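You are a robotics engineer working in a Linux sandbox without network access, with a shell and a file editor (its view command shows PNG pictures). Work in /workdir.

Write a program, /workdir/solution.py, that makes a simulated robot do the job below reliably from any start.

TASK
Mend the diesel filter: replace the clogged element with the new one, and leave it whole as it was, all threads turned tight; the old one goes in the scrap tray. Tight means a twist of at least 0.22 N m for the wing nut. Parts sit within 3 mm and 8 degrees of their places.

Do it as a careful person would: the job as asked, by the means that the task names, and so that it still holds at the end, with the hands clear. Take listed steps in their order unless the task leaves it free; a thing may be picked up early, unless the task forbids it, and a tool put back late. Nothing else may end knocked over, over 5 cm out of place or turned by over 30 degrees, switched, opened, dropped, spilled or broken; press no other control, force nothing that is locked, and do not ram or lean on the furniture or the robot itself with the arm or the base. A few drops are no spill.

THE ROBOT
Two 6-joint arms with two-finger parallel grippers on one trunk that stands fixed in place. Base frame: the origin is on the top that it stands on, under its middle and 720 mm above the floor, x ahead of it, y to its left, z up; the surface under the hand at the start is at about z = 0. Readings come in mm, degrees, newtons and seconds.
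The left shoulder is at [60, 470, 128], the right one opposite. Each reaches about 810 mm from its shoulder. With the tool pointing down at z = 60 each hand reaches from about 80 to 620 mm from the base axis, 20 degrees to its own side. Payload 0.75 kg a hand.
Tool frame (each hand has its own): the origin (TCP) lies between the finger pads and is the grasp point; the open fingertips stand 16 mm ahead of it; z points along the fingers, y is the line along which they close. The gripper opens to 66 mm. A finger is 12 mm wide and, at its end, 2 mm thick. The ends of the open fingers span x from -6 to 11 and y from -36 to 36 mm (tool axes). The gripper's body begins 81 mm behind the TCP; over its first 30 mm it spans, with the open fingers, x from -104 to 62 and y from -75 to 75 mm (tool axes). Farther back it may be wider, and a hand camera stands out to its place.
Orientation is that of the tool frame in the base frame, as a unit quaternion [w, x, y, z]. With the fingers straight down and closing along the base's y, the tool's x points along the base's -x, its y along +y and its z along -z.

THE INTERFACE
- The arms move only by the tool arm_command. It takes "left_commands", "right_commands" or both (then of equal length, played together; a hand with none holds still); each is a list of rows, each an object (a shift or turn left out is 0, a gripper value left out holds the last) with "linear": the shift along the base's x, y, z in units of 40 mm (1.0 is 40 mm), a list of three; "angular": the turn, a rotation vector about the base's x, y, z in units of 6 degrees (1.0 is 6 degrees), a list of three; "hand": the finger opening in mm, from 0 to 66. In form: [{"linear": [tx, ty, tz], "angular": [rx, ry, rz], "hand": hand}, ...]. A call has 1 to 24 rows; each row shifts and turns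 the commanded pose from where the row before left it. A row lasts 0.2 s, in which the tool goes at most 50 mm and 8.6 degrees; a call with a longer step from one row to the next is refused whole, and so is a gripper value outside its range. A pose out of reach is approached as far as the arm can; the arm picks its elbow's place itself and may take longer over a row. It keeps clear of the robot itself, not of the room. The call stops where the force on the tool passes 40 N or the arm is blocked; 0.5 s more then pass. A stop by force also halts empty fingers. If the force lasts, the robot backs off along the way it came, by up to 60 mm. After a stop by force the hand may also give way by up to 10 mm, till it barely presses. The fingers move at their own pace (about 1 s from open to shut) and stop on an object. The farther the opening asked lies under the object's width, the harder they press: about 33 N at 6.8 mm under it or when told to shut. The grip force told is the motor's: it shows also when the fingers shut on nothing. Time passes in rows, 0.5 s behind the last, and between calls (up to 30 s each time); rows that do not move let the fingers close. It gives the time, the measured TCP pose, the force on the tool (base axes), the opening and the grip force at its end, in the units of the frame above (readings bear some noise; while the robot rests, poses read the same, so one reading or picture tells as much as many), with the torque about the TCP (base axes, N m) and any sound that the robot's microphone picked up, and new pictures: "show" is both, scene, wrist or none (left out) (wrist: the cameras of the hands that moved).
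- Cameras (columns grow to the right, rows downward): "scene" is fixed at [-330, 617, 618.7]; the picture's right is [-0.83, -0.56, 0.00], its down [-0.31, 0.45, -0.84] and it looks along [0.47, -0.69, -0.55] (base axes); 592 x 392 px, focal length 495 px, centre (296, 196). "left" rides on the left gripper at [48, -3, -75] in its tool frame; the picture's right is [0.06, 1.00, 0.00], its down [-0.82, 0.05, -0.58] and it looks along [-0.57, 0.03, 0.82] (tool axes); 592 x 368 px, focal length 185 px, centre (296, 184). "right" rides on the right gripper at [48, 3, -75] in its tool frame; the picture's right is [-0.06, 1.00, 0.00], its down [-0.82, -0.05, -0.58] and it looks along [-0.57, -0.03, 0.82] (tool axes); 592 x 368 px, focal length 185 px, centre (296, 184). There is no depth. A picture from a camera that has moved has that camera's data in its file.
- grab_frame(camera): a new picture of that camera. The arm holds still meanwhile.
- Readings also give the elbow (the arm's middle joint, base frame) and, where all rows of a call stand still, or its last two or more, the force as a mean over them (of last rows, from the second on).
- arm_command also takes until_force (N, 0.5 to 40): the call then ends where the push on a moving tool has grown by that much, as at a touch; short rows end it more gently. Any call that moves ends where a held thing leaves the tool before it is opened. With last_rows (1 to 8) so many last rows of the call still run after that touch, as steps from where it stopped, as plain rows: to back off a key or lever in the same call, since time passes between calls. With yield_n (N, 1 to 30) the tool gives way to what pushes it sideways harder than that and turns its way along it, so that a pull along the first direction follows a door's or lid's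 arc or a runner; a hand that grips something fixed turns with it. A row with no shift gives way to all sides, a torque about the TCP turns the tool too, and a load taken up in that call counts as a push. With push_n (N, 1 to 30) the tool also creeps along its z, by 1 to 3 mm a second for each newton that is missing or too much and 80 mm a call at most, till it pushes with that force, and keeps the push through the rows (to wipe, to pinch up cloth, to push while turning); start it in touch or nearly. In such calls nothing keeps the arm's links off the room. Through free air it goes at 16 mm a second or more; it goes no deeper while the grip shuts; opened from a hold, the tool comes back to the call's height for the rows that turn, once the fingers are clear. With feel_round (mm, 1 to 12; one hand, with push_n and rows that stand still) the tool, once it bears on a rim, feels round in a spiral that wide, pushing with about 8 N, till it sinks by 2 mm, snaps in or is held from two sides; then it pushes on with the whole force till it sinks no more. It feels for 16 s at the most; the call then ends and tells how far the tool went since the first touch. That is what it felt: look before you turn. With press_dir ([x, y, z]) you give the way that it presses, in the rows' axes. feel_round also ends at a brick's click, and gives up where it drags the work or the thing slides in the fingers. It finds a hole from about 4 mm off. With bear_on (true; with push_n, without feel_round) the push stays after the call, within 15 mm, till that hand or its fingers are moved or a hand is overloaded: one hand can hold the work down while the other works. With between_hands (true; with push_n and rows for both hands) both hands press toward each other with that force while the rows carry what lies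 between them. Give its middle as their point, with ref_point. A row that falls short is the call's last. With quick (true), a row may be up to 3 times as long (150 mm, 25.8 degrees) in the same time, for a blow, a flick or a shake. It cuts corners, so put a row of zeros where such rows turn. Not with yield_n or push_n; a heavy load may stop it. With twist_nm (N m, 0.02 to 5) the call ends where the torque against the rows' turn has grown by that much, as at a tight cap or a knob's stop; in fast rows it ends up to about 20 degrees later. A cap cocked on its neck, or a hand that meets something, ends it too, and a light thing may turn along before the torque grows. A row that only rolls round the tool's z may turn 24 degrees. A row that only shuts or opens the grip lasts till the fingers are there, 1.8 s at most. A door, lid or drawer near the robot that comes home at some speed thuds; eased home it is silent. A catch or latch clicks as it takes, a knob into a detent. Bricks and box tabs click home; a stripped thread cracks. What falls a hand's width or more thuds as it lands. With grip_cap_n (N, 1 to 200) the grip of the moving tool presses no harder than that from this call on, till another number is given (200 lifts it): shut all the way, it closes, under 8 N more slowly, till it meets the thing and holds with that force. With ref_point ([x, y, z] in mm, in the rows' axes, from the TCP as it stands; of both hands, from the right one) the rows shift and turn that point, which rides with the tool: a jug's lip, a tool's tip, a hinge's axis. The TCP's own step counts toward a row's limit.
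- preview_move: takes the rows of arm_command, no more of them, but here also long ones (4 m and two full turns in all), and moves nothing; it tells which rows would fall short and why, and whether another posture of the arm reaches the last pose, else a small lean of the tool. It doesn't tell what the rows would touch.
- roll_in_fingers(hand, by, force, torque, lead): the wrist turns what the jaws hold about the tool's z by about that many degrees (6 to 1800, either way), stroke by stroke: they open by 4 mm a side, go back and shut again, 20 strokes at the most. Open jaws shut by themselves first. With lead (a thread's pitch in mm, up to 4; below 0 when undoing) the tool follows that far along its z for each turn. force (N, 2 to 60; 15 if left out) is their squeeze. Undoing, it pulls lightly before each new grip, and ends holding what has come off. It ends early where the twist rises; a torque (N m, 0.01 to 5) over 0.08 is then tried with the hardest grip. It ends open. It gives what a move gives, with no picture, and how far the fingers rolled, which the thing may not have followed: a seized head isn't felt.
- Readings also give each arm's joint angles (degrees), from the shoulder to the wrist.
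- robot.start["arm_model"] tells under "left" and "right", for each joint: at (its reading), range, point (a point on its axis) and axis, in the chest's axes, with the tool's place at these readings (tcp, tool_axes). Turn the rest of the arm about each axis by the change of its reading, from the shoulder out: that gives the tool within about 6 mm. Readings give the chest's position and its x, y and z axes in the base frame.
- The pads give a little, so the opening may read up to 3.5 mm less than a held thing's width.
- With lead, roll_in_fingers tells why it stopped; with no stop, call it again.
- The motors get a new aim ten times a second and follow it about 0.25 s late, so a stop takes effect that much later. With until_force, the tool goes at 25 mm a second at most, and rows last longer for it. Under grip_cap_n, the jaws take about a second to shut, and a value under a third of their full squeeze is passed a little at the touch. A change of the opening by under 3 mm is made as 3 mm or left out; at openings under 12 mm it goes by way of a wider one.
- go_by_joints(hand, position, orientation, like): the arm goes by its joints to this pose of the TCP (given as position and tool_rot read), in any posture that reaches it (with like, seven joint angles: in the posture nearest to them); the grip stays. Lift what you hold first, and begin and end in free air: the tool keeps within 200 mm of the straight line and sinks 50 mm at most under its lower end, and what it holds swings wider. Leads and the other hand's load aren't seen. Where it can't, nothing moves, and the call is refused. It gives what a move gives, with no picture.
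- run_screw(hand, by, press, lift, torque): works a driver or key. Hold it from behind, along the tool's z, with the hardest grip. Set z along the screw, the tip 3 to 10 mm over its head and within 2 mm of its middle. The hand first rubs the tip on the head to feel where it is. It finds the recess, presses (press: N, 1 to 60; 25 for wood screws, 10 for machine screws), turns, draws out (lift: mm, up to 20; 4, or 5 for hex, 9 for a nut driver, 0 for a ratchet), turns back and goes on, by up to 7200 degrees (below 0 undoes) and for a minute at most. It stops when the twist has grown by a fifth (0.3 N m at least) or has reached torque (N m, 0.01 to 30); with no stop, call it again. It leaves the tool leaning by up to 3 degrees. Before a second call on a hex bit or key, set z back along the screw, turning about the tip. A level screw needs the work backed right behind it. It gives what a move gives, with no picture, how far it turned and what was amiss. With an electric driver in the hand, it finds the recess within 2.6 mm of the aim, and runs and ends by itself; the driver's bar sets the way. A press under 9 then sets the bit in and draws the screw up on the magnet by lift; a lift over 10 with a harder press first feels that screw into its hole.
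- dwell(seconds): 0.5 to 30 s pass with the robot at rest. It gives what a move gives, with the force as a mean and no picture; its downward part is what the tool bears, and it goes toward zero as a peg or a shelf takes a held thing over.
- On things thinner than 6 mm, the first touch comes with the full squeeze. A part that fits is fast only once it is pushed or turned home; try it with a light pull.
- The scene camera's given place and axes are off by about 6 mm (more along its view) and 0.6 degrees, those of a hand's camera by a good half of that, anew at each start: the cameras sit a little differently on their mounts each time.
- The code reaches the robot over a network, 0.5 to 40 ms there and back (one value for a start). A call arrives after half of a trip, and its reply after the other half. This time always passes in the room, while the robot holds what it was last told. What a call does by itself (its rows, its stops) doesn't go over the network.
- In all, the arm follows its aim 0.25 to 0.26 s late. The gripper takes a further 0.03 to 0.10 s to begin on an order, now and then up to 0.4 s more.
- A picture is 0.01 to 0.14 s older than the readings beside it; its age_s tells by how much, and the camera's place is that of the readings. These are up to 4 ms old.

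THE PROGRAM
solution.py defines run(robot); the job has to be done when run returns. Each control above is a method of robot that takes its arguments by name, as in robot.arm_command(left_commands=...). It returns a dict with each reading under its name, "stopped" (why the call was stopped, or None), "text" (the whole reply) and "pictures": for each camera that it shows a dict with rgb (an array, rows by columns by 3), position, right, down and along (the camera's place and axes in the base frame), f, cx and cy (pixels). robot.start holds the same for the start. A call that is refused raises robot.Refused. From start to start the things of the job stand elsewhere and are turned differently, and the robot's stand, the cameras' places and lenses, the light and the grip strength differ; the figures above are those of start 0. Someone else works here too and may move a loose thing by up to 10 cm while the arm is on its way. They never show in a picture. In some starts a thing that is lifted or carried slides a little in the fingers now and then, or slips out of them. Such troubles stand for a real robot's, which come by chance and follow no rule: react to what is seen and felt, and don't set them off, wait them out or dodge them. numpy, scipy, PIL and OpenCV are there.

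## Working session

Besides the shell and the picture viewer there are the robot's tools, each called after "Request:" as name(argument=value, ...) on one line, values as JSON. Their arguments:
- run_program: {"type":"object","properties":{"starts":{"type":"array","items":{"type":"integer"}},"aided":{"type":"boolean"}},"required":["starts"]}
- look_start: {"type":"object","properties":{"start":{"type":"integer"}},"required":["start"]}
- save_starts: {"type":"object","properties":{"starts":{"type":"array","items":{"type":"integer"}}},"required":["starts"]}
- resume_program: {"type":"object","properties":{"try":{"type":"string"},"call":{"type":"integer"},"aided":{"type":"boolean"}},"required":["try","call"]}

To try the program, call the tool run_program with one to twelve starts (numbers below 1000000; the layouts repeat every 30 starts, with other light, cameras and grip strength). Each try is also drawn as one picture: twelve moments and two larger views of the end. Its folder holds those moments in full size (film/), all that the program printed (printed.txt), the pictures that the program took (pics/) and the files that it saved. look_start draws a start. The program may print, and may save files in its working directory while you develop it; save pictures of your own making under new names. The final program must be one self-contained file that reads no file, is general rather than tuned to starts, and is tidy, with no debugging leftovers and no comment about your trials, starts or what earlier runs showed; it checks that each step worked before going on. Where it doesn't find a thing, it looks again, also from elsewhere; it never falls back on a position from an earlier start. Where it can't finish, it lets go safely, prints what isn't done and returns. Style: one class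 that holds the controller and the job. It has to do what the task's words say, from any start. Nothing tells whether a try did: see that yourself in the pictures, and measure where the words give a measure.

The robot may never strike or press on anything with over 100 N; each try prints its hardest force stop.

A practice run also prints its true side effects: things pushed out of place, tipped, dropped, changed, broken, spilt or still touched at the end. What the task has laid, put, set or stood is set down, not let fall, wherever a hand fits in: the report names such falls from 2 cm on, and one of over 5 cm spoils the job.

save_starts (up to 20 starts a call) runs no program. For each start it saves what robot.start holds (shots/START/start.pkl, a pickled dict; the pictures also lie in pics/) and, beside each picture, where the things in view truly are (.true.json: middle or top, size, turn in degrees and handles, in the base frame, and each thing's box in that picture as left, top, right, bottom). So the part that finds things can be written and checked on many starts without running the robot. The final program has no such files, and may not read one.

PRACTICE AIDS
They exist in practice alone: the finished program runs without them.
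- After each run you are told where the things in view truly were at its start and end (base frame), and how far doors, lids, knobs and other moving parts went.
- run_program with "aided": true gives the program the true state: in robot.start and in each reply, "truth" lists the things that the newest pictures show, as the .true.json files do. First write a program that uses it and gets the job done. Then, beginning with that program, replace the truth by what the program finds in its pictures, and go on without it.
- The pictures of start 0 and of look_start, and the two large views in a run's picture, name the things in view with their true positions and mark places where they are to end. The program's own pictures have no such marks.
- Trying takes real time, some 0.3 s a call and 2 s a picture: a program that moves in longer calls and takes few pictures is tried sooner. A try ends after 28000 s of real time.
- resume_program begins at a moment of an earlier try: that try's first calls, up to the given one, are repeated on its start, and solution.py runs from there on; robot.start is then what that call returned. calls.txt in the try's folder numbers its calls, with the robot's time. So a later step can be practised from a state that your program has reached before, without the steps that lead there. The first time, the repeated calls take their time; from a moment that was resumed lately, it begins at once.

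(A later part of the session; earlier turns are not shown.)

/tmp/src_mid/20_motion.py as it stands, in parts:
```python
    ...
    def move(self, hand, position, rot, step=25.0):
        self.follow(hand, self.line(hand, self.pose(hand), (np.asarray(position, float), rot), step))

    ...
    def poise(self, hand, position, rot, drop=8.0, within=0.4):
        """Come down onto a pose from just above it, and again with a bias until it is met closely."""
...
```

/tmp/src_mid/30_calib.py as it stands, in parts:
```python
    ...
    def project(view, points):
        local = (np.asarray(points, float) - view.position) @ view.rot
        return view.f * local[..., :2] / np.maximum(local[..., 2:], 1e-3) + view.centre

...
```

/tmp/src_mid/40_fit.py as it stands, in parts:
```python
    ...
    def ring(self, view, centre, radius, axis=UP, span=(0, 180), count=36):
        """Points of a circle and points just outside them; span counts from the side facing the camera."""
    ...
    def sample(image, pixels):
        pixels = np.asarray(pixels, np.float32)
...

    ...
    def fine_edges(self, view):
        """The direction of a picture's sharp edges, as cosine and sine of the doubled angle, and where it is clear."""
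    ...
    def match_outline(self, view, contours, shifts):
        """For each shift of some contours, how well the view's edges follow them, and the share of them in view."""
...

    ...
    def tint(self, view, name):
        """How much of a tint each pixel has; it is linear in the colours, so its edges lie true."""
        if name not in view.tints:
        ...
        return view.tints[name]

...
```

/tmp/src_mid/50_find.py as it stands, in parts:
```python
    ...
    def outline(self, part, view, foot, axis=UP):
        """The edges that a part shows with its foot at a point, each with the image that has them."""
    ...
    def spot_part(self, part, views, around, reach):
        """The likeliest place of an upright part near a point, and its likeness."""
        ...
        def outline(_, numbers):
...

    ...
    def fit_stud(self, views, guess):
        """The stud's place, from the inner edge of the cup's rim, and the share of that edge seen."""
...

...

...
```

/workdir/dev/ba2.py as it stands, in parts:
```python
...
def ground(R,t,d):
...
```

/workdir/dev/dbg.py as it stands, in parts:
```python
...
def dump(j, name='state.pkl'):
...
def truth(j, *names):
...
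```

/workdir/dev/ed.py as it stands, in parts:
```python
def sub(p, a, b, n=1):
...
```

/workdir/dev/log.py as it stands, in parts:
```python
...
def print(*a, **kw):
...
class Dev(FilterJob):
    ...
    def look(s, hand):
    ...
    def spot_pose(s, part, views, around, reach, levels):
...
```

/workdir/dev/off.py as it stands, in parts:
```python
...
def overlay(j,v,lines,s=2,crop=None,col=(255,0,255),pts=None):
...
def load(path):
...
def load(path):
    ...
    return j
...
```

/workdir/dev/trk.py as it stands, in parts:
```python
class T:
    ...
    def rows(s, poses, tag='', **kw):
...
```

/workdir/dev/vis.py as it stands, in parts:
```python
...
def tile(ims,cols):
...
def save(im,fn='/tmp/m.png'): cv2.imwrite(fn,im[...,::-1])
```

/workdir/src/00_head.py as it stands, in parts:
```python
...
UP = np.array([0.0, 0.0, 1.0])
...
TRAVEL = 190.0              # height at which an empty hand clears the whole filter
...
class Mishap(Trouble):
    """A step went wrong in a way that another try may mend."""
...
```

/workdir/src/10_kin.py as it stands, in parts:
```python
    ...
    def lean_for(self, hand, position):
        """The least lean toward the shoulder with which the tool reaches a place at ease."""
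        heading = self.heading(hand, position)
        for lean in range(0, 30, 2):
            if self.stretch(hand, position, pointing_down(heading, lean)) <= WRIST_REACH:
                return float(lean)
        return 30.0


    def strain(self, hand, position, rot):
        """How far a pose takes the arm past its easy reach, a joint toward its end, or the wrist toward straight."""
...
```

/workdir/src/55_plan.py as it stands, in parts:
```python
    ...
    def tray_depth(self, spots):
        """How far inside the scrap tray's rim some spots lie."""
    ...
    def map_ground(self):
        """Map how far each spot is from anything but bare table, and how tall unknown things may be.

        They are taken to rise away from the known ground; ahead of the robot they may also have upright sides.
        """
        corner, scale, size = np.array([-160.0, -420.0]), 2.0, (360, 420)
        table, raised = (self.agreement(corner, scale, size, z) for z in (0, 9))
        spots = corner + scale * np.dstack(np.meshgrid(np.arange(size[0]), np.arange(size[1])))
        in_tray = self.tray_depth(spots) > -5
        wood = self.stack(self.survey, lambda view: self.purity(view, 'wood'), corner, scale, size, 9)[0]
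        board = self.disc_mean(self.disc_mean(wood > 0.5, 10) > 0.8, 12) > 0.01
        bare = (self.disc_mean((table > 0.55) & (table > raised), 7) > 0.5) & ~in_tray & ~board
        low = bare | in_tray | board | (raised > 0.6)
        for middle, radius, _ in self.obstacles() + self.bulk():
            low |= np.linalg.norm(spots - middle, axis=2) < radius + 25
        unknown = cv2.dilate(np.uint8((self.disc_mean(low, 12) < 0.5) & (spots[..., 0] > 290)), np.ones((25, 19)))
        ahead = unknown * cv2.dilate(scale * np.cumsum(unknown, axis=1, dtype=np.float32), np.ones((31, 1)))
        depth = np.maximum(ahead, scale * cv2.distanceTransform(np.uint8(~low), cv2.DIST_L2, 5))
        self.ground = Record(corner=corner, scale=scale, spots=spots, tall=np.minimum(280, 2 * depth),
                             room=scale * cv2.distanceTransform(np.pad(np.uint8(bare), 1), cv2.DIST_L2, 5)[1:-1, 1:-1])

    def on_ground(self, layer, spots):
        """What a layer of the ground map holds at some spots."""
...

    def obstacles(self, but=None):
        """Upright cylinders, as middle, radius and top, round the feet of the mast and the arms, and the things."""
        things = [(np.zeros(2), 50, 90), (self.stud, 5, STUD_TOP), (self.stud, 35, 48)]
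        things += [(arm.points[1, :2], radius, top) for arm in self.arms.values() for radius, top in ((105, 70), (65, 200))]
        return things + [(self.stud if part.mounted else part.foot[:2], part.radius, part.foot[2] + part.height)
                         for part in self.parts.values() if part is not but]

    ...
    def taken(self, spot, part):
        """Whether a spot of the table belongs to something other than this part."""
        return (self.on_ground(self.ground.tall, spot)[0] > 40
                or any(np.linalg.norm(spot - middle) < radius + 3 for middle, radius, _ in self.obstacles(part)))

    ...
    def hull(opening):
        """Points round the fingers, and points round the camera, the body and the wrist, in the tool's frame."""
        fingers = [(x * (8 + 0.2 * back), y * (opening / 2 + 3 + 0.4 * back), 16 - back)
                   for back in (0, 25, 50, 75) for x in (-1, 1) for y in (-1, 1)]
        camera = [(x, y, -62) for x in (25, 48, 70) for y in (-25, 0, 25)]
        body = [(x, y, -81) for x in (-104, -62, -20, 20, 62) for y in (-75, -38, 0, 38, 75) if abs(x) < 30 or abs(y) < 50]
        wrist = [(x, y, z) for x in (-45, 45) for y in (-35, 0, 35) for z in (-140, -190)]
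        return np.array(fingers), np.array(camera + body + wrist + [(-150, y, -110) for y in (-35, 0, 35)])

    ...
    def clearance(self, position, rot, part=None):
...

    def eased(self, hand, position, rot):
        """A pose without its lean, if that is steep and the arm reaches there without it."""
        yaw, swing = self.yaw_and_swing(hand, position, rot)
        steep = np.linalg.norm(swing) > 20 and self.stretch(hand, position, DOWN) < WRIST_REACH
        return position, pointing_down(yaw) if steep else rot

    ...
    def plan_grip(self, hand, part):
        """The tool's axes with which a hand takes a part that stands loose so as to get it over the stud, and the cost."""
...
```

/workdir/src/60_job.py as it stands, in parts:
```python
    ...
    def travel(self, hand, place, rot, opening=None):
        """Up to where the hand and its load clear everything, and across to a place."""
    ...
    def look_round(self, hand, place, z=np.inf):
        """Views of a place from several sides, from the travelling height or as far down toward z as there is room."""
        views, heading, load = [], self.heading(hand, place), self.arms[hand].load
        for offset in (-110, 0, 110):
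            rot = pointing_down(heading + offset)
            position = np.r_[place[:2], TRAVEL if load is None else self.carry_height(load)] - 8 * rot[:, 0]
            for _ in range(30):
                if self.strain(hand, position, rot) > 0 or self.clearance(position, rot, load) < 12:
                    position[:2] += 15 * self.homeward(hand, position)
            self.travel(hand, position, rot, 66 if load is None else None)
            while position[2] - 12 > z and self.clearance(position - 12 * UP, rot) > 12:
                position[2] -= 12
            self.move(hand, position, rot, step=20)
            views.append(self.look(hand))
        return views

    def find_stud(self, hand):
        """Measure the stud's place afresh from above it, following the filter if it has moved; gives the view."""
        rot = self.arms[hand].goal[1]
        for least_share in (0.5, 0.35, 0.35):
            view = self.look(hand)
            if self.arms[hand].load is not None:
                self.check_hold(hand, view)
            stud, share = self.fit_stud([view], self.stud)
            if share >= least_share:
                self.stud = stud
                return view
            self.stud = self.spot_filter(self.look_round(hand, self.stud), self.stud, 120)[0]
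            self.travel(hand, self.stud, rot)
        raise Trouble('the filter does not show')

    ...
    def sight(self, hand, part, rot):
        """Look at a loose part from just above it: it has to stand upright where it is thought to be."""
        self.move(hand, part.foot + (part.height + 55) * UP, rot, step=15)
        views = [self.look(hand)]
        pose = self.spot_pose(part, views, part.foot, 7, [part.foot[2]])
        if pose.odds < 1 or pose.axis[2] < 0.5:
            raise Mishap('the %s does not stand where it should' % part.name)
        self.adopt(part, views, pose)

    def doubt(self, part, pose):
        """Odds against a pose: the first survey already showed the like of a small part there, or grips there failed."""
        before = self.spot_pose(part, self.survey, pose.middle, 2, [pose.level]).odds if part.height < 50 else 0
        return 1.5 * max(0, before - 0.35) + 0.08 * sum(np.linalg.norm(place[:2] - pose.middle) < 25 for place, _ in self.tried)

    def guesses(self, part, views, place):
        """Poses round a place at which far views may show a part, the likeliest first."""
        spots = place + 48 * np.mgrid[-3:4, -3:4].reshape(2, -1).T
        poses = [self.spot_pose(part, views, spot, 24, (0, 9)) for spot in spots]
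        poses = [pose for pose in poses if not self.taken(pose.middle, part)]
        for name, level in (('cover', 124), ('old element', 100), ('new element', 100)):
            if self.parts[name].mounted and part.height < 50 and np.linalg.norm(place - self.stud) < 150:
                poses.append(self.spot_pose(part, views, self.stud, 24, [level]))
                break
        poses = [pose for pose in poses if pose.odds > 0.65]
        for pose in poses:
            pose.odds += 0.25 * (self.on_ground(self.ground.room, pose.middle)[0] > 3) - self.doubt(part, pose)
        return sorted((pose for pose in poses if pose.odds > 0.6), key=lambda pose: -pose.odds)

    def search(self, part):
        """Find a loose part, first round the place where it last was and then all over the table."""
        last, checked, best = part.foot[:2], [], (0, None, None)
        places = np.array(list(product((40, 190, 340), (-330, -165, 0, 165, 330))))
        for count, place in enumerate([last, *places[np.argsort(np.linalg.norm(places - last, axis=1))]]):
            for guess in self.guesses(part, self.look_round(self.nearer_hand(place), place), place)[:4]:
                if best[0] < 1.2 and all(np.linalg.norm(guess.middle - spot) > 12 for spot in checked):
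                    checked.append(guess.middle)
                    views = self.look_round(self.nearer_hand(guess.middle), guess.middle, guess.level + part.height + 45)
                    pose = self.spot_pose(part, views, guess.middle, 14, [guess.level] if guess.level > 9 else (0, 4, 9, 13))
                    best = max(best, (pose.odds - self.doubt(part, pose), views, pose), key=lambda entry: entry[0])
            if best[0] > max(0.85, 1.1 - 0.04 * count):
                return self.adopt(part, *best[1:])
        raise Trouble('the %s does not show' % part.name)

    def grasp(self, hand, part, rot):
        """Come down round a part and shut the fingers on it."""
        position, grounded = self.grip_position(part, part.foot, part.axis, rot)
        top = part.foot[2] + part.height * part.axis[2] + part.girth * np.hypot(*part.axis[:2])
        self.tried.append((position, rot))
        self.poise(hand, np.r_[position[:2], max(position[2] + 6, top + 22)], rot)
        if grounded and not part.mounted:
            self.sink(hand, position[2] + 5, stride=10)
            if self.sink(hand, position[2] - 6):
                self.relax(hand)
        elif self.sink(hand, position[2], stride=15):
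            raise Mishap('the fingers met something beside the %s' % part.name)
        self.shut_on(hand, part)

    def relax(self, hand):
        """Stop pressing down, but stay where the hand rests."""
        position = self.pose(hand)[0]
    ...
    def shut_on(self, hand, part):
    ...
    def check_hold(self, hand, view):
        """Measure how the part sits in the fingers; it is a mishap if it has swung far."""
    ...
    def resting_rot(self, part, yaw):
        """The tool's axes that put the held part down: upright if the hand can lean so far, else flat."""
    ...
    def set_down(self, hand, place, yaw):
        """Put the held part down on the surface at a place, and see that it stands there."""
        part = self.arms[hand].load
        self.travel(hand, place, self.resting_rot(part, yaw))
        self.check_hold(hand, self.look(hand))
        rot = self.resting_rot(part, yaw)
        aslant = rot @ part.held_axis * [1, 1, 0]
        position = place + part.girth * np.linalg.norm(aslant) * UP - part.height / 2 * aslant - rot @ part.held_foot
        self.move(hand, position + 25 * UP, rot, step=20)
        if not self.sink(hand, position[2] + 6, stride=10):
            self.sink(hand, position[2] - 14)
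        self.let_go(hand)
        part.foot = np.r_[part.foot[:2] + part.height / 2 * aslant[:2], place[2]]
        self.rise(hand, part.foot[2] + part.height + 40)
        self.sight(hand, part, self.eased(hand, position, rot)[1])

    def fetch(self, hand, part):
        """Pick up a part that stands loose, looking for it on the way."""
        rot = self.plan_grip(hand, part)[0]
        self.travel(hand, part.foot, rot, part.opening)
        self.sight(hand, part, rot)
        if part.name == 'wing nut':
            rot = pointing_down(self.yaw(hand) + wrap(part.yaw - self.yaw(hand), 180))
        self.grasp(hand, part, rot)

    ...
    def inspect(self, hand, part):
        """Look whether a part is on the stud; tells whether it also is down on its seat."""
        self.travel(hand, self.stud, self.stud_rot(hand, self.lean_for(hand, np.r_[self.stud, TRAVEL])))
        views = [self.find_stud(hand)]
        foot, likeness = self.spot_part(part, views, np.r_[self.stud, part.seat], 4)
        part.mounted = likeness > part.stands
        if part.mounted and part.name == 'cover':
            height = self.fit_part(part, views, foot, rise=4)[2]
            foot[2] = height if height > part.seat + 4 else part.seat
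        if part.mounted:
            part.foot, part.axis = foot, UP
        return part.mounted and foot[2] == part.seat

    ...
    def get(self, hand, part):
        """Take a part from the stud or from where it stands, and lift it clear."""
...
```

```bash
cd /workdir; sed -n 395,412p runs/041_start90/out.txt | cut -c1-230 | sed -E 's/ +/ /g'; echo ...; sed -n 412,600p runs/041_start90/out.txt | grep -v "^ *pose 0\|view " | cut -c1-170 | sed -E 's/ +/ /g' | head -70
```

```text
 HELD spring thought 170.3 true 170.0 tilt 0
 view 75 call 659 tcp [158.72 60.92 189.6 ] | head [153, 61, 72] y-85 t0; new [153, 61, 70] y-71 t0; spring [154, 59, 180] y-77 t0; cover [328, 324, 47] y-112 t0; washer [220, 289, 2] y-9 t180; nut [232, 190, 11] y17 t0; clo [
 fit_held (view, spring) -> ([-0.59 -0.05 19.36], [ 0.01 0. -1. ], 0.48) 
 fit_stud ([158.38 60.76]) -> ([158.74 61.05], 1.00) 
 poise (left, [158.64 61.67 167.36], R) -> None | n6 at [158.35 61.37 167.62] F [0.4, -0.3, 3.4] w 15.4 g 29 miss [-0.28 -0.31 0.25]
 sink (left, 156.36, 1.00) -> False | n9 at [158.37 61.62 156.51] F [0.1, -1.3, 3.0] w 15.4 g 29
 > slide_home (left, R) [call 674, 954 s]
 sink (left, 129.36, 12) -> False | n3 at [158.94 61.83 129.35] F [0.2, -0.8, 2.9] w 15.4 g 29
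 sink (left, 111.36, 1.00) -> True | n11 at [159.05 60.99 119.46] F [0.5, -2.8, 9.9] w 15.4 g 29
 let_go (left) -> None | n2 at [158.86 61.19 119.44] F [0.3, -0.4, 0.1] w 34.3 g 0
 > inspect (left, spring) [call 690, 968 s]
 view 76 call 695 tcp [159.33 61.13 189.39] | head [153, 61, 72] y-85 t0; new [153, 61, 70] y-71 t0; spring [154, 59, 110] y-77 t0; cover [328, 324, 47] y-112 t0; washer [220, 289, 2] y-9 t180; nut [232, 190, 11] y17 t0; clo [
 fit_stud ([158.74 61.05]) -> ([158.96 61.03], 1.00) 
 inspect -> False 
PRINT Trying again: the spring is not on its seat.
> recover (spring) [call 695, 973 s]
 > inspect (left, spring) [call 696, 974 s]
 view 77 call 700 tcp [158.33 61.12 189.11] | head [153, 61, 72] y-85 t0; new [153, 61, 70] y-71 t0; spring [154, 59, 110] y-77 t0; cover [328, 324, 47] y-112 t0; washer [220, 289, 2] y-9 t180; nut [232, 190, 11] y17 t0; clo [
...
 fit_stud ([158.96 61.03]) -> ([158.49 61.25], 1.00) 
 inspect -> False 
 > search (spring) [call 700, 976 s]
 > look_round (left, [159.09 60.53]) [call 700, 976 s]
 pose 1.44 [114.6 57. ] L0 axis [0. 0. 1.]
 pose 1.01 [202.2 64.7] L0 axis [0. 0. 1.]
 pose 1.18 [327.7 104.5] L9 axis [-0.21 0.98 0. ]
 pose 1.01 [327.7 136.9] L9 axis [0. 1. 0.]
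 guesses 1.53 [160. 59.] L100 up; 1.47 [ 83. 185.] L0 up; 1.40 [151. 124.] L9 lies; 1.34 [164. -3.] L9 lies; 1.29 [189. 151.] L9 lies
 > look_round (left, [159.89 59.15], 164) [call 715, 997 s]
 pose 1.19 [158.5 59.1] L100 axis [0. 0. 1.]
 > look_round (left, [ 83.39 184.93], 64) [call 733, 1051 s]
 > look_round (left, [151.29 124.13], 73) [call 752, 1087 s]
 pose 1.26 [154.9 120.5] L13 axis [0.99 0.1 0. ]
 > look_round (right, [164.29 -3.07], 73) [call 771, 1124 s]
 pose 1.17 [163.1 4.1] L13 axis [1. 0. 0.]
 fit_part (spring, [158.49 59.15 100. ]) -> [158.38 58.92 100. ] 
 handy (spring) -> False 
 > rescue (spring) [call 790, 1158 s]
 plan_rescue (spring) -> (155.93, left, R, [158.38 58.92 100. ], [0. 0. 1.]) 
 > grasp (left, spring, R) [call 795, 1177 s]
 poise (left, [158.38 58.92 141. ], R) -> None | n2 at [158.52 58.67 140.86] F [0.9, -1.4, 2.1] w 34.1 g 0 miss [ 0.14 -0.25 -0.14]
 sink (left, 121.00) -> False | n2 at [158.56 58.61 119.98] F [0.6, -0.1, 2.1] w 34.1 g 0
 shut_on (left, spring) -> None | n1 at [158.25 59.8 117.32] F [0.1, 3.4, -0.5] w 15.6 g 29
 > empty_hand (left) [call 801, 1186 s]
 parking_spot (left, spring, -0.41) -> (190.04, [ 44. 144. 0.], 57.19) | n0 at [158.13 60.52 189.11] F [0.2, -1.2, -3.2] w 15.6 g 29
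 > set_down (left, [ 44. 144. 0.], 57.19) [call 801, 1186 s]
 HELD spring thought 172.4 true 173.0 tilt 0
 fit_held (view, spring) -> ([ 0.01 0.31 18.24], [ 0.03 0. -1. ], 0.48) 
 sink (left, 24.24) -> False | n2 at [ 44.53 143.79 24.56] F [-0.7, -1.0, 1.8] w 15.6 g 29
 sink (left, 4.24) -> True | n9 at [ 44.19 143.35 16.61] F [0.3, 0.9, 7.6] w 15.6 g 29
 let_go (left) -> None | n2 at [ 44.49 142.25 18.3 ] F [0.5, 5.2, -0.2] w 33.6 g 0
 pose 2.05 [ 43.6 142.6] L0 axis [0. 0. 1.]
 fit_part (spring, [ 43.61 142.61 0. ]) -> [ 42.97 141.27 -0. ] 
> mount (spring) [call 823, 1211 s]
 > fetch (left, spring) [call 823, 1211 s]
 plan_grip (left, spring) -> (R, 101.49) | n0 at [ 44.69 143.56 73.29] F [0.0, -0.3, -3.7] w 33.6 g 0
 pose 2.04 [ 43.7 142.7] L0 axis [0. 0. 1.]
 fit_part (spring, [ 43.67 142.67 -0. ]) -> [ 42.95 141.44 -0. ] 
 > grasp (left, spring, R) [call 829, 1219 s]
 poise (left, [ 42.95 141.44 41. ], R) -> None | n8 at [ 43.05 141.46 40.92] F [0.6, 0.1, 2.7] w 33.6 g 0 miss [ 0.1 0.02 -0.08]
 sink (left, 21.00) -> False | n2 at [ 42.72 141.28 19.96] F [-0.5, -0.7, 2.4] w 33.6 g 0
 shut_on (left, spring) -> None | n1 at [ 42.92 141.38 19.76] F [-0.3, -0.2, 5.5] w 15.4 g 29
 > find_tip (left, R) [call 841, 1237 s]
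 HELD spring thought 170.5 true 170.0 tilt 0
 fit_held (view, spring) -> ([-0.81 -0. 19.82], [ 0. 0. -1.], 0.44) 
 fit_stud ([158.49 61.25]) -> ([158.69 61.24], 1.00) 
 poise (left, [158.68 61.3 167.76], R) -> None | n2 at [158.95 61.48 168.91] F [0.4, -1.4, 2.8] w 15.4 g 29 miss [0.28 0.18 1.15]
 sink (left, 156.76, 1.00) -> False | n11 at [158.77 61.81 155.5 ] F [0.4, -0.7, 2.7] w 15.4 g 29
 > slide_home (left, R) [call 859, 1254 s]
 sink (left, 129.76, 12) -> False | n3 at [158.63 61.34 129.84] F [0.4, -0.6, 2.0] w 15.4 g 29
 sink (left, 111.76, 1.00) -> True | n10 at [158.63 61.5 120.13] F [-0.9, 0.3, 9.9] w 15.4 g 29
 let_go (left) -> None | n2 at [158.46 61.9 120.18] F [-1.2, -0.5, -0.6] w 34.3 g 0
 > inspect (left, spring) [call 874, 1268 s]
 fit_stud ([158.69 61.24]) -> ([158.39 61.25], 0.97) 
 inspect -> True 
> mount (cover) [call 879, 1273 s]
 > fetch (left, cover) [call 879, 1273 s]
 plan_grip (left, cover) -> (R, 11.25) | n0 at [158.11 61.32 190.4 ] F [-0.8, 4.9, -1.1] w 34.3 g 0
 pose 1.44 [331.8 323.9] L0 axis [0. 0. 1.]
 fit_part (cover, [331.8 323.88 0. ]) -> [331.73 323.85 0. ] 
 > grasp (left, cover, R) [call 884, 1279 s]
 poise (left, [331.73 323.85 116. ], R) -> None | n6 at [332.06 324.34 116.09] F [-0.2, -0.4, 2.2] w 66.0 g 0 miss [0.33 0.5 0.09]
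 sink (left, 70.00) -> False | n5 at [332.66 324.4 69.66] F [0.6, -0.1, 2.0] w 66.0 g 0
 shut_on (left, cover) -> None | n1 at [332.36 324.4 69.07] F [0.4, -0.9, 10.7] w 56.4 g 29
 > find_tip (left, R) [call 897, 1298 s]
 HELD cover thought 165.5 true 166.0 tilt 0
 spot_slide (view, cover) -> (0, [0. 0. 0.]) 
 fit_held (view, cover) -> ([ 0.08 -0.04 68.75], [-0. 0. -1.], 0.92) 
 fit_stud ([158.39 61.25]) -> ([158.84 61.06], 0.90) 
```

```bash
cd /workdir; cat > /tmp/a.py <<'E'
exec(open('/workdir/dev/off.py').read())
ims=[]
for path in sorted(glob.glob('/workdir/runs/0[34]*_start*/state.pkl')):
    if int(path.split('/')[-2][:3])<36: continue
    try: j=load(path)
    except Exception as e: print(path,e); continue
    if not hasattr(j,'views'): continue
    for i,v in enumerate(j.views):
        st=getattr(v,'stack',[])
        if st and st[-1].startswith('inspect'):
            name=st[-1].split(', ')[1].rstrip(')')
            part=j.parts[name]
            stud=j.fit_stud([v],v.stud)[0]
            t=v.truth.get({'spring':'filter spring','washer':'copper washer','cover':'filter cover'}.get(name,name))
            f,l=j.spot_part(part,[v],np.r_[stud,part.seat],4)
            if name=='spring':
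                print(path.split('/')[-2],i,name,'%.2f'%l,f[:2]-stud, t and t['foot_top_z'], 'lean %.0f'%np.degrees(np.arccos(-v.tool_rot[2,2])))
                ims.append(cv2.resize(overlay(j,v,[],4,(np.r_[stud,110],35)),(200,200)))
    del j
save('/tmp/m.png',tile(ims,7)) if False else cv2.imwrite('/tmp/m.png',np.vstack([np.hstack((ims+[np.zeros_like(ims[0])]*7)[k:k+7]) for k in range(0,len(ims),7)])[...,::-1])
E
python3 /tmp/a.py
```

```text
038_start10 50 spring 0.57 [-1.4  2.1] [100.0, 119.0] lean 0
038_start46 49 spring 0.45 [-0.7  2.1] [100.0, 119.0] lean 0
038_start56 49 spring 0.71 [-0.7  0. ] [100.0, 119.0] lean 0
041_start90 48 spring 0.51 [-2.1  0. ] [100.0, 119.0] lean 0
041_start90 76 spring 0.29 [-1.4 -2.1] [100.0, 119.0] lean 0
041_start90 77 spring 0.34 [ 0.7 -0.7] [100.0, 119.0] lean 0
041_start90 97 spring 0.37 [ 1.4 -2.8] [100.0, 119.0] lean 0
041_start91 92 spring 0.61 [0.7 1.4] [100.0, 119.0] lean 0
041_start93 75 spring 0.62 [ 0.  -0.7] [100.0, 119.0] lean 0
```

View /tmp/m.png

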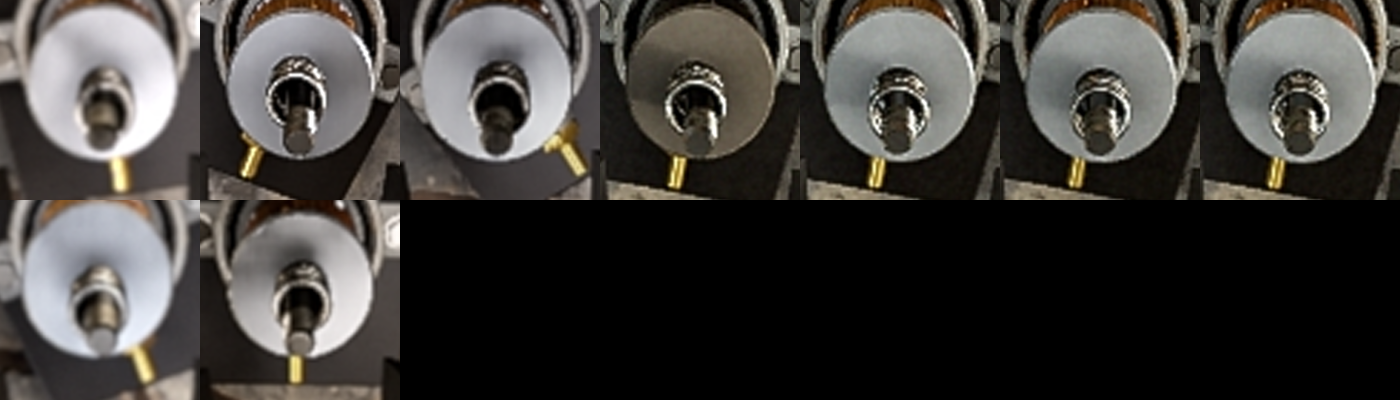

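```bash
cd /workdir; cat > /tmp/a.py <<'E'
exec(open('/workdir/dev/off.py').read())
ims=[];rows=[]
for path in sorted(glob.glob('/workdir/runs/0[34]*_start*/state.pkl')):
    if int(path.split('/')[-2][:3])<34: continue
    try: j=load(path)
    except Exception as e: print(path,e); continue
    if not hasattr(j,'views'): continue
    part=j.parts['spring']
    for i,v in enumerate(j.views):
        st=getattr(v,'stack',[]); tr=getattr(v,'truth',{})
        if not st or v.stud is None or getattr(v,'load',None) or np.linalg.norm(v.tcp[:2]-v.stud)>12: continue
        el=[t for n,t in tr.items() if 'element' in n and abs(t['foot_top_z'][0]-40)<2]
        cov=tr.get('filter cover')
        if not el or (cov and cov['foot_top_z'][0]>30): continue
        t=tr.get('filter spring'); on=bool(t and abs(t['foot_top_z'][0]-100)<2)
        stud,sh=j.fit_stud([v],v.stud)
        if sh<0.5: continue
        f,l=j.spot_part(part,[v],np.r_[stud,part.seat],4)
        sh=np.array([(x,y,0) for x in np.arange(-2.8,2.9,.4) for y in np.arange(-2.8,2.9,.4)])
        m=j.match_outline(v,[c for _,c in j.outline(part,v,np.r_[stud,100])],sh)[0].max()
        # roughness of the wall
        pts=np.concatenate([j.ring(v,np.r_[stud,100+z],7.5,UP,(0,100),20)[0] for z in (1,4,7,10,13)])
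        e=j.sample(j.fine_edges(v),j.project(v,pts)[None])[0]
        L=j.tint(v,'light'); top=j.sample(L,j.project(v,j.ring(v,np.r_[stud,100],16,UP,(0,120),20)[0])[None])[0]
        w=j.sample(L,j.project(v,pts)[None])[0]
        rows.append((on,l,m,np.hypot(e[:,0],e[:,1]).mean(),np.median(np.abs(w/np.median(top)-1)),path.split('/')[-2],i,st[-1]))
    del j
for r in sorted(rows): print('%s l %.2f m %.2f e %.2f d %.2f %s %d %s'%r)
E
python3 /tmp/a.py
```

```text
False l 0.00 m 0.36 e 0.77 d 0.19 041_start90 52 take_off(right, old element)
False l 0.02 m 0.37 e 0.84 d 0.11 034_start0 35 take_off(right, old element, 12.00)
False l 0.09 m 0.34 e 0.83 d 0.42 041_start93 42 inspect(right, old element)
False l 0.09 m 0.36 e 0.83 d 0.44 041_start93 41 take_off(right, old element)
False l 0.11 m 0.26 e 0.68 d 0.22 038_start10 47 inspect(left, new element)
False l 0.12 m 0.38 e 0.81 d 0.25 036_start15 35 take_off(right, old element, 4.00)
False l 0.13 m 0.37 e 0.83 d 0.42 041_start93 43 take_off(right, old element)
False l 0.14 m 0.31 e 0.82 d 0.27 041_start102 55 take_off(left, old element)
False l 0.14 m 0.22 e 0.70 d 0.25 041_start91 74 inspect(left, new element)
False l 0.16 m 0.25 e 0.66 d 0.20 036_start10 44 mount(new element)
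False l 0.18 m 0.31 e 0.83 d 0.24 040_start46 79 take_off(left, old element, 0.00)
False l 0.19 m 0.35 e 0.76 d 0.17 040_start72 83 take_off(right, old element, 0.00)
False l 0.20 m 0.36 e 0.79 d 0.01 038_start46 39 take_off(right, old element, 0.00)
False l 0.21 m 0.20 e 0.65 d 0.23 036_start15 40 mount(new element)
False l 0.21 m 0.40 e 0.85 d 0.12 041_start90 73 inspect(left, new element)
False l 0.21 m 0.25 e 0.69 d 0.21 041_start91 67 take_off(right, old element)
False l 0.21 m 0.40 e 0.85 d 0.21 038_start46 46 inspect(left, new element)
False l 0.22 m 0.29 e 0.80 d 0.43 041_start102 56 inspect(left, old element)
False l 0.22 m 0.32 e 0.83 d 0.16 036_start3 35 take_off(right, old element, 2.00)
False l 0.22 m 0.36 e 0.77 d 0.12 041_start102 64 inspect(right, new element)
False l 0.24 m 0.37 e 0.67 d 0.29 036_start3 40 mount(new element)
False l 0.24 m 0.30 e 0.64 d 0.51 038_start29 39 take_off(left, old element, 0.00)
False l 0.27 m 0.37 e 0.87 d 0.21 038_start56 39 take_off(right, old element, 0.00)
False l 0.27 m 0.33 e 0.85 d 0.31 040_start64 51 take_off(left, old element, 0.00)
False l 0.29 m 0.29 e 0.81 d 0.24 038_start56 46 inspect(left, new element)
False l 0.29 m 0.36 e 0.85 d 0.34 041_start102 57 take_off(left, old element)
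False l 0.32 m 0.35 e 0.85 d 0.28 041_start93 57 inspect(left, new element)
False l 0.36 m 0.29 e 0.67 d 0.21 038_start10 39 take_off(right, old element, 0.00)
False l 0.39 m 0.39 e 0.89 d 0.19 040_start61 78 take_off(right, old element, 0.00)
False l 0.41 m 0.27 e 0.70 d 0.20 036_start10 38 take_off(right, old element, 0.00)
True l 0.29 m 0.50 e 0.62 d 0.34 041_start90 76 inspect(left, spring)
True l 0.33 m 0.55 e 0.70 d 0.28 041_start90 82 look_round(left, [159.89  59.15], 164)
True l 0.34 m 0.61 e 0.70 d 0.44 041_start90 77 inspect(left, spring)
True l 0.37 m 0.61 e 0.71 d 0.41 041_start90 97 inspect(left, spring)
True l 0.40 m 0.57 e 0.63 d 0.42 038_start10 36 take_off(right, spring, 0)
True l 0.42 m 0.52 e 0.57 d 0.45 041_start93 77 inspect(left, cover)
True l 0.43 m 0.57 e 0.72 d 0.68 038_start29 36 take_off(right, spring, 0)
True l 0.44 m 0.50 e 0.69 d 0.04 040_start46 36 take_off(right, spring, 0)
True l 0.44 m 0.58 e 0.63 d 0.32 036_start3 33 take_off(right, spring, 0)
True l 0.45 m 0.56 e 0.78 d 0.41 038_start46 49 inspect(left, spring)
True l 0.46 m 0.60 e 0.70 d 1.03 040_start72 36 take_off(right, spring, 0)
True l 0.48 m 0.56 e 0.67 d 0.42 041_start102 42 take_off(left, spring)
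True l 0.48 m 0.46 e 0.55 d 0.55 036_start3 43 mount(spring)
True l 0.49 m 0.53 e 0.78 d 0.51 041_start90 47 take_off(left, spring)
True l 0.50 m 0.53 e 0.70 d 0.37 041_start90 49 take_off(left, spring)
True l 0.50 m 0.51 e 0.70 d 0.83 038_start46 36 take_off(left, spring, 0)
True l 0.50 m 0.66 e 0.71 d 0.43 041_start93 79 look_round(left, [123.94  35.  ])
True l 0.51 m 0.59 e 0.72 d 0.63 034_start0 33 take_off(left, spring, 0)
True l 0.51 m 0.56 e 0.68 d 0.32 041_start90 48 inspect(left, spring)
True l 0.54 m 0.64 e 0.72 d 0.36 041_start90 81 look_round(left, [159.89  59.15], 164)
True l 0.55 m 0.58 e 0.69 d 0.44 036_start15 33 take_off(right, spring, 0)
True l 0.55 m 0.58 e 0.72 d 0.36 040_start61 36 take_off(right, spring, 0)
True l 0.55 m 0.49 e 0.73 d 0.46 041_start93 38 take_off(right, spring)
True l 0.55 m 0.58 e 0.68 d 0.57 040_start64 36 take_off(left, spring, 0)
True l 0.57 m 0.56 e 0.65 d 0.42 036_start15 45 mount(spring)
True l 0.57 m 0.57 e 0.72 d 0.32 038_start10 50 inspect(right, spring)
True l 0.58 m 0.58 e 0.70 d 0.55 041_start91 64 take_off(right, spring)
True l 0.59 m 0.65 e 0.67 d 0.39 041_start90 78 look_round(left, [159.09  60.53])
True l 0.59 m 0.66 e 0.75 d 0.49 036_start10 36 take_off(right, spring, 0)
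True l 0.61 m 0.68 e 0.67 d 0.56 041_start90 79 look_round(left, [159.09  60.53])
True l 0.61 m 0.61 e 0.72 d 0.43 041_start90 80 look_round(left, [159.09  60.53])
True l 0.61 m 0.54 e 0.65 d 0.35 041_start91 92 inspect(right, spring)
True l 0.62 m 0.54 e 0.71 d 0.40 041_start93 75 inspect(right, spring)
True l 0.62 m 0.56 e 0.75 d 0.39 036_start10 47 mount(spring)
True l 0.65 m 0.61 e 0.75 d 0.59 041_start90 83 look_round(left, [159.89  59.15], 164)
True l 0.68 m 0.76 e 0.79 d 0.43 041_start93 80 look_round(left, [123.94  35.  ])
True l 0.69 m 0.70 e 0.76 d 0.54 038_start56 36 take_off(right, spring, 0)
True l 0.71 m 0.70 e 0.80 d 0.65 038_start56 49 inspect(right, spring)
```

```bash
cd /workdir; cat > /tmp/a0.py <<'E'
exec(open('/workdir/dev/off.py').read())
out=[]
for path in sorted(glob.glob('/workdir/runs/0[34]*_start*/state.pkl')):
    if int(path.split('/')[-2][:3])<34: continue
    try: j=load(path)
    except Exception as e: print(path,e); continue
    if not hasattr(j,'views'): continue
    for i,v in enumerate(j.views):
        st=getattr(v,'stack',[]); tr=getattr(v,'truth',{})
        if not st or v.stud is None or getattr(v,'load',None) or np.linalg.norm(v.tcp[:2]-v.stud)>12 or v.tcp[2]<180: continue
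        stud,sh=j.fit_stud([v],v.stud)
        if sh<0.5: continue
        on={n:t['foot_top_z'][0] for n,t in tr.items() if 'foot_top_z' in t and 'centre' in t and np.linalg.norm(np.array(t['centre'][:2])-tr.get('filter head',{'centre':[*stud,0]})['centre'][:2])<8 and n!='filter head'}
        v.tints={}; v.features=None
        out.append((path.split('/')[-2],i,v,stud,on,dict(j.white)))
    del j
pickle.dump(out,open('/tmp/insp.pkl','wb')); print(len(out))
E
python3 /tmp/a0.py
cat > /tmp/a.py <<'E'
exec(open('/workdir/dev/off.py').read())
j=load('/workdir/runs/041_start90/state.pkl'); D=pickle.load(open('/tmp/insp.pkl','rb'))
sh=np.array([(x,y,0) for x in np.arange(-2.4,2.5,.4) for y in np.arange(-2.4,2.5,.4) if np.hypot(x,y)<2.5])
for name,tn,below in (('spring','filter spring',('filter cover',)),('washer','copper washer',('wing nut',)),('wing nut','wing nut',()),('cover','filter cover',('copper washer',)),('new element','new element',('filter spring','clogged element','filter cover'))):
  part=j.parts[name]; R={True:[],False:[]}
  for run,i,v,stud,on,white in D:
    if any(b in on for b in below): continue
    j.white=white; v.tints={}
    l=j.spot_part(part,[v],np.r_[stud,part.seat],4)[1]
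    cs=[c for _,c in j.outline(part,v,np.r_[stud,part.seat])]
    m=j.match_outline(v,cs,sh)[0].max()
    comp=np.array([j.match_outline(v,[c],sh)[0] for c in cs])
    extra=[]
    if name=='spring':
        f=np.r_[stud,100]
        extra=[j.match_outline(v,c,sh)[0].max() for c in (cs[1:],[j.ring(v,f+z*UP,7.6,UP,(0,75),10) for z in (0.5,4,8,12,16)]+cs[2:],[j.ring(v,f+z*UP,8,UP,(30,90),10) for z in (0.5,9,18)]+cs[2:])]
    R[tn in on].append([l,m,*comp.max(1),*extra])
  print(name)
  for k in R:
    a=np.array(R[k]); print(' ',k,len(a),'min',a.min(0),'med',np.median(a,0),'max',a.max(0))
E
python3 /tmp/a.py
```

```text
173
spring
  True 33 min [0.29 0.48 0.2  0.41 0.56 0.55 0.52 0.46] med [0.51 0.56 0.41 0.73 0.84 0.73 0.75 0.76] max [0.71 0.74 0.69 0.85 0.89 0.84 0.84 0.83]
  False 27 min [ 0.    0.21 -0.08  0.71  0.34  0.38  0.48  0.32] med [0.21 0.34 0.07 0.84 0.59 0.59 0.66 0.56] max [0.41 0.39 0.27 0.89 0.7  0.68 0.76 0.66]
washer
  True 24 min [0.72 0.47 0.45 0.44 0.49] med [0.83 0.68 0.62 0.76 0.71] max [0.88 0.8  0.83 0.86 0.81]
  False 91 min [ 0.   -0.17 -0.   -0.31 -0.04] med [0.18 0.29 0.22 0.42 0.47] max [0.33 0.5  0.64 0.59 0.86]
wing nut
  True 58 min [0.6  0.34 0.47 0.08 0.47 0.7 ] med [0.73 0.58 0.71 0.54 0.73 0.81] max [0.82 0.86 0.91 0.87 0.92 0.9 ]
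  False 115 min [ 0.   -0.02 -0.07 -0.17 -0.25 -0.03] med [0.21 0.33 0.32 0.58 0.3  0.36] max [0.43 0.66 0.82 0.92 0.82 0.72]
cover
  True 31 min [0.44 0.47 0.75 0.65 0.28 0.44 0.55 0.33] med [0.71 0.71 0.9  0.81 0.69 0.7  0.78 0.45] max [0.78 0.8  0.94 0.92 0.82 0.88 0.91 0.7 ]
  False 60 min [ 0.03  0.38  0.84  0.54 -0.16  0.3  -0.15  0.2 ] med [0.15 0.57 0.94 0.77 0.46 0.41 0.59 0.36] max [0.21 0.69 0.97 0.88 0.61 0.71 0.82 0.72]
new element
  True 7 min [0.67 0.6  0.6  0.42 0.88] med [0.76 0.73 0.76 0.51 0.91] max [0.87 0.78 0.85 0.62 0.95]Traceback (most recent call last):
  File "/tmp/a.py", line 20, in <module>
    a=np.array(R[k]); print(' ',k,len(a),'min',a.min(0),'med',np.median(a,0),'max',a.max(0))
                                               ~~~~~^^^
    return umr_minimum(a, axis, None, out, keepdims, initial, where)
ValueError: zero-size array to reduction operation minimum which has no identity
```

```bash
cd /workdir; cp -r src /tmp/src_041; cat > /tmp/e.py <<'E'
exec(open('/workdir/dev/ed.py').read())
sub(J,'''        foot, likeness = self.spot_part(part, views, np.r_[self.stud, part.seat], 4)
        part.mounted = likeness > part.stands
''','''        foot, likeness = self.spot_part(part, views, np.r_[self.stud, part.seat], 4)
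        if likeness < 0.5:
            views += self.look_round(hand, self.stud)
            foot, likeness = self.spot_part(part, views, np.r_[self.stud, part.seat], 4)
        part.mounted = likeness > min(0.45, part.stands)
''')
sub(J,'''            views.append(self.look(hand))
        return views
''','''            views.append(self.look(hand))
            self.follow_cover(views[-1])
        return views

    def follow_cover(self, view):
        """Keep track of the parked cover, which is tall enough to be in a hand's way; tells whether it has moved."""
        cover = self.parts['cover']
        if cover.mounted or cover.fell or cover is self.arms[view.hand].load:
            return False
        foot, likeness = self.spot_part(cover, [view], cover.foot, 110)
        moved = likeness > cover.stands and np.linalg.norm(foot - cover.foot) > 12
        if moved:
            cover.foot = foot
        return moved
''')
sub(J,'''        self.move(hand, part.foot + (part.height + 55) * UP, rot, step=15)
''','''        self.move(hand, self.clear_above(part.foot + (part.height + 55) * UP, rot, part), rot, step=15)
''')
sub(J,"+ 0.08 * sum(","+ 0.2 * sum(")
sub(J,"self.spot_pose(part, views, spot, 24, (0, 9)) for spot","self.spot_pose(part, views, spot, 24, self.levels(spot)[:2]) for spot")
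sub(J,'''                    pose = self.spot_pose(part, views, guess.middle, 14, [guess.level] if guess.level > 9 else (0, 4, 9, 13))
                    best = max(best, (pose.odds - self.doubt(part, pose), views, pose), key=lambda entry: entry[0])
''','''                    levels = [guess.level] if guess.level > 9 else self.levels(guess.middle)
                    pose = self.spot_pose(part, views, guess.middle, 14, levels)
                    best = max(best, (min(1.5, pose.odds) - self.doubt(part, pose), views, pose), key=lambda entry: entry[0])
''')
sub(J,'''        self.tried.append((position, rot))
        self.poise(hand, np.r_[position[:2], max(position[2] + 6, top + 22)], rot)
''','''        hover = np.r_[position[:2], max(position[2] + 6, top + 22)]
        self.tried.append((position, rot))
        self.poise(hand, hover if part.mounted else self.clear_above(hover, rot, part), rot)
''')
sub(J,'''        self.shut_on(hand, part)

    def relax''','''        self.shut_on(hand, part)
        self.tried.pop()

    def relax''')
sub(J,'''        self.check_hold(hand, self.look(hand))
        rot = self.resting_rot(part, yaw)
''','''        view = self.look(hand)
        self.check_hold(hand, view)
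        rot = self.resting_rot(part, yaw)
''')
sub(J,'''        self.move(hand, position + 25 * UP, rot, step=20)
''','''        if self.follow_cover(view) and self.clearance(position, rot, part) < 15:
            raise Mishap('the cover has been put in the way')
        self.move(hand, self.clear_above(position + 25 * UP, rot, part), rot, step=20)
''')
sub(J,'''        rot = self.plan_grip(hand, part)[0]
        self.travel(hand, part.foot, rot, part.opening)
''','''        for _ in range(2):
            rot = self.plan_grip(hand, part)[0]
            self.travel(hand, part.foot, rot, part.opening)
            if not self.follow_cover(self.look(hand)):
                break
''')
sub(P,'''    def eased(''','''    def clear_above(self, position, rot, part):
        """The lowest place from a position upward at which a hand has room."""
        while position[2] < TRAVEL and self.clearance(position, rot, part) < 8:
            position = position + 6 * UP
        return position

    def eased(''')
sub(P,'''    def obstacles(''','''    def levels(self, spot):
        """The heights at which a part may have come to rest near a spot: tray, table, boards and the cup's foot."""
        if self.tray_depth(spot) > 0:
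            return [4]
        if self.on_ground(self.ground.room, spot)[0] > 25:
            return [0]
        return [0, 9, 13] if np.linalg.norm(spot - self.stud) < 65 else [0, 9]

    def obstacles(''')
sub(P,"np.ones((25, 19))","np.ones((25, 41))")
sub(P,"spot)[0] > 40\n","spot)[0] > 80\n")
sub(P,"for back in (0, 25, 50, 75) for x in (-1, 1) for y in (-1, 1)]","for back in (0, 9, 18, 27, 50, 75) for x in (-1, 0, 1) for y in (-1, 1)]")
sub(K,"        return 30.0\n\n\n","        return 30.0\n\n")
E
python3 /tmp/e.py; tail -c 200 src/10_kin.py | cat -A | tail -3; tail -c 100 src/55_plan.py | cat -A | tail -2; grep -n "search (spring\|look_round\|pose [12]\|guesses" runs/041_start102/out.txt | cut -c1-170 | sed -E 's/ +/ /g' | sed -n 1,70p
```

```text
and, position, rot, [-SIDE[hand] * heading, 0, 85, 0, 95, SIDE[hand] * (yaw - heading)])$
        return 90.0 if joints is None else max(0.0, 25 - joints[4], *(low + 8 - joints), *(joints - high + 8))$
earer_hand(self.stud)), hand, rot, foot, axis))$
        return min(plans, key=lambda plan: plan[0])$
126: > look_round (right, [ 55.4 -142.86]) [call 183, 242 s]
138: guesses 1.28 [ 77. -114.] L0 up; 1.03 [ 145. -315.] L9 up; 0.98 [ 82. -114.] L0 up; 0.96 [ -32. -303.] L0 up; 0.67 [-112. -148.] L9 lies
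139: > look_round (right, [ 77.1 -113.76], 66) [call 198, 258 s]
143: pose 1.40 [ 77.1 -115.9] L0 axis [0. 0. 1.]
165: pose 1.55 [ 30.3 -156.2] L0 axis [0. 0. 1.]
188: pose 1.66 [ 21.1 -240.6] L0 axis [0. 0. 1.]
210: pose 1.39 [ 54.4 190.7] L0 axis [0. 0. 1.]
228: > search (spring) [call 354, 504 s]
229: > look_round (left, [224.02 335.96]) [call 354, 504 s]
242: pose 1.54 [165.6 214.2] L0 axis [0.41 0.91 0. ]
243: pose 1.49 [165.6 215.4] L0 axis [0.41 0.91 0. ]
254: guesses 1.36 [256. 217.] L9 lies; 1.18 [ 74. 358.] L9 up; 1.11 [131. 183.] L9 up; 1.10 [256. 213.] L0 lies; 1.08 [ 85. 361.] L0 lies
255: > look_round (left, [256.42 216.56], 73) [call 370, 520 s]
261: > look_round (left, [ 73.72 357.66], 73) [call 388, 568 s]
267: > look_round (left, [130.82 182.86], 73) [call 407, 603 s]
271: pose 1.90 [130.8 178.7] L4 axis [0. 0. 1.]
314: pose 1.55 [189. 186.7] L4 axis [0. 0. 1.]
324: pose 2.14 [ 133. -277.4] L9 axis [0. 0. 1.]
350: pose 2.20 [130.4 179.3] L3 axis [0. 0. 1.]
357: > search (spring) [call 587, 830 s]
358: > look_round (left, [130.3 179.15]) [call 587, 830 s]
399: guesses 2.67 [-41. 276.] L9 up; 1.67 [154. 214.] L0 lies; 1.65 [155. 217.] L0 lies; 1.32 [121. 187.] L0 up; 1.22 [172. 348.] L9 up
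400: > look_round (left, [-41. 275.85], 73) [call 603, 850 s]
406: > look_round (left, [153.7 214.15], 64) [call 621, 907 s]
410: pose 1.71 [152.5 211.8] L0 axis [0.41 0.91 0. ]
418: > search (spring) [call 645, 955 s]
419: > look_round (left, [148.64 203.08]) [call 645, 955 s]
454: guesses 1.71 [154. 213.] L0 lies; 1.37 [121. 187.] L9 up; 1.34 [ 12. 357.] L0 up; 1.25 [173. 356.] L0 up; 1.16 [ 10. 134.] L0 up
455: > look_round (left, [153.84 213.48], 64) [call 662, 982 s]
459: pose 2.00 [152.6 212.3] L0 axis [0.41 0.91 0. ]
471: > search (spring) [call 701, 1070 s]
472: > look_round (left, [148.78 203.6 ]) [call 701, 1070 s]
507: guesses 1.62 [115. 190.] L0 up; 1.27 [149. 219.] L0 lies; 1.22 [142. 341.] L9 up; 1.20 [172. 357.] L0 up; 1.19 [149. 294.] L9 lies
508: > look_round (left, [114.78 190.3 ], 64) [call 717, 1093 s]
512: pose 2.01 [116.2 190.3] L4 axis [0. 0. 1.]
521: pose 1.95 [116.2 190.5] L4 axis [0. 0. 1.]
526: > search (spring) [call 747, 1170 s]
527: > look_round (left, [115.92 190.24]) [call 747, 1170 s]
564: guesses 2.79 [-41. 276.] L0 up; 1.80 [116. 190.] L0 up; 1.44 [ -8. 280.] L9 up; 1.36 [ 9. 356.] L0 up; 1.27 [146. 211.] L0 lies
565: > look_round (left, [-40.68 275.74], 64) [call 763, 1189 s]
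571: > look_round (left, [115.92 189.54], 64) [call 781, 1247 s]
575: pose 2.08 [115.9 189.5] L4 axis [0. 0. 1.]
585: > search (spring) [call 809, 1303 s]
586: > look_round (left, [116.09 189.1 ]) [call 809, 1303 s]
624: guesses 2.21 [-38. 276.] L0 up; 1.69 [116. 188.] L0 up; 1.58 [ -8. 285.] L0 up; 1.46 [ 10. 356.] L0 up; 1.29 [146. 210.] L0 lies
625: > look_round (left, [-37.71 276. ], 64) [call 825, 1323 s]
631: > look_round (left, [116.09 188.4 ], 64) [call 843, 1382 s]
635: pose 2.06 [116.1 188.4] L4 axis [0. 0. 1.]
645: > search (spring) [call 871, 1439 s]
646: > look_round (left, [116.37 188.34]) [call 871, 1439 s]
686: guesses 2.03 [-30. 275.] L0 up; 1.56 [ 0. 284.] L0 up; 1.47 [117. 188.] L0 up; 1.29 [ 11. 355.] L0 up; 1.27 [171. 355.] L0 up
687: > look_round (left, [-30.43 274.54], 64) [call 887, 1458 s]
691: > search (spring) [call 898, 1504 s]
692: > look_round (left, [116.37 188.34]) [call 898, 1504 s]
734: guesses 1.71 [-28. 273.] L0 up; 1.59 [ 2. 284.] L0 up; 1.30 [117. 188.] L0 up; 1.29 [171. 355.] L0 up; 1.29 [ 10. 355.] L0 up
735: > look_round (left, [-27.63 273.14], 64) [call 914, 1524 s]
741: > look_round (left, [ 2.17 283.64], 64) [call 932, 1580 s]
745: > search (spring) [call 944, 1607 s]
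746: > look_round (left, [116.37 188.34]) [call 944, 1607 s]
784: guesses 1.93 [-13. 253.] L0 up; 1.70 [ 17. 263.] L0 up; 1.69 [ 17. 264.] L0 up; 1.53 [118. 188.] L0 up; 1.33 [ 10. 355.] L0 up
785: > look_round (left, [-12.93 253.14], 64) [call 961, 1628 s]
791: > look_round (left, [ 16.87 263.34], 64) [call 979, 1678 s]
795: > search (spring) [call 991, 1705 s]
796: > look_round (left, [116.37 188.34]) [call 991, 1705 s]
836: guesses 2.01 [-16. 253.] L0 up; 1.58 [ 14. 263.] L0 up; 1.54 [ 14. 263.] L0 up; 1.40 [117. 188.] L0 up; 1.35 [ 13. 348.] L9 up
837: > look_round (left, [-15.73 253.14], 64) [call 1008, 1726 s]
841: > search (spring) [call 1019, 1768 s]
842: > look_round (left, [116.37 188.34]) [call 1019, 1768 s]
879: guesses 1.91 [-16. 254.] L0 up; 1.60 [ 14. 263.] L0 up; 1.57 [ 14. 262.] L0 up; 1.42 [ 10. 355.] L0 up; 1.28 [118. 188.] L9 up
880: > look_round (left, [-16.43 253.84], 64) [call 1035, 1788 s]
```

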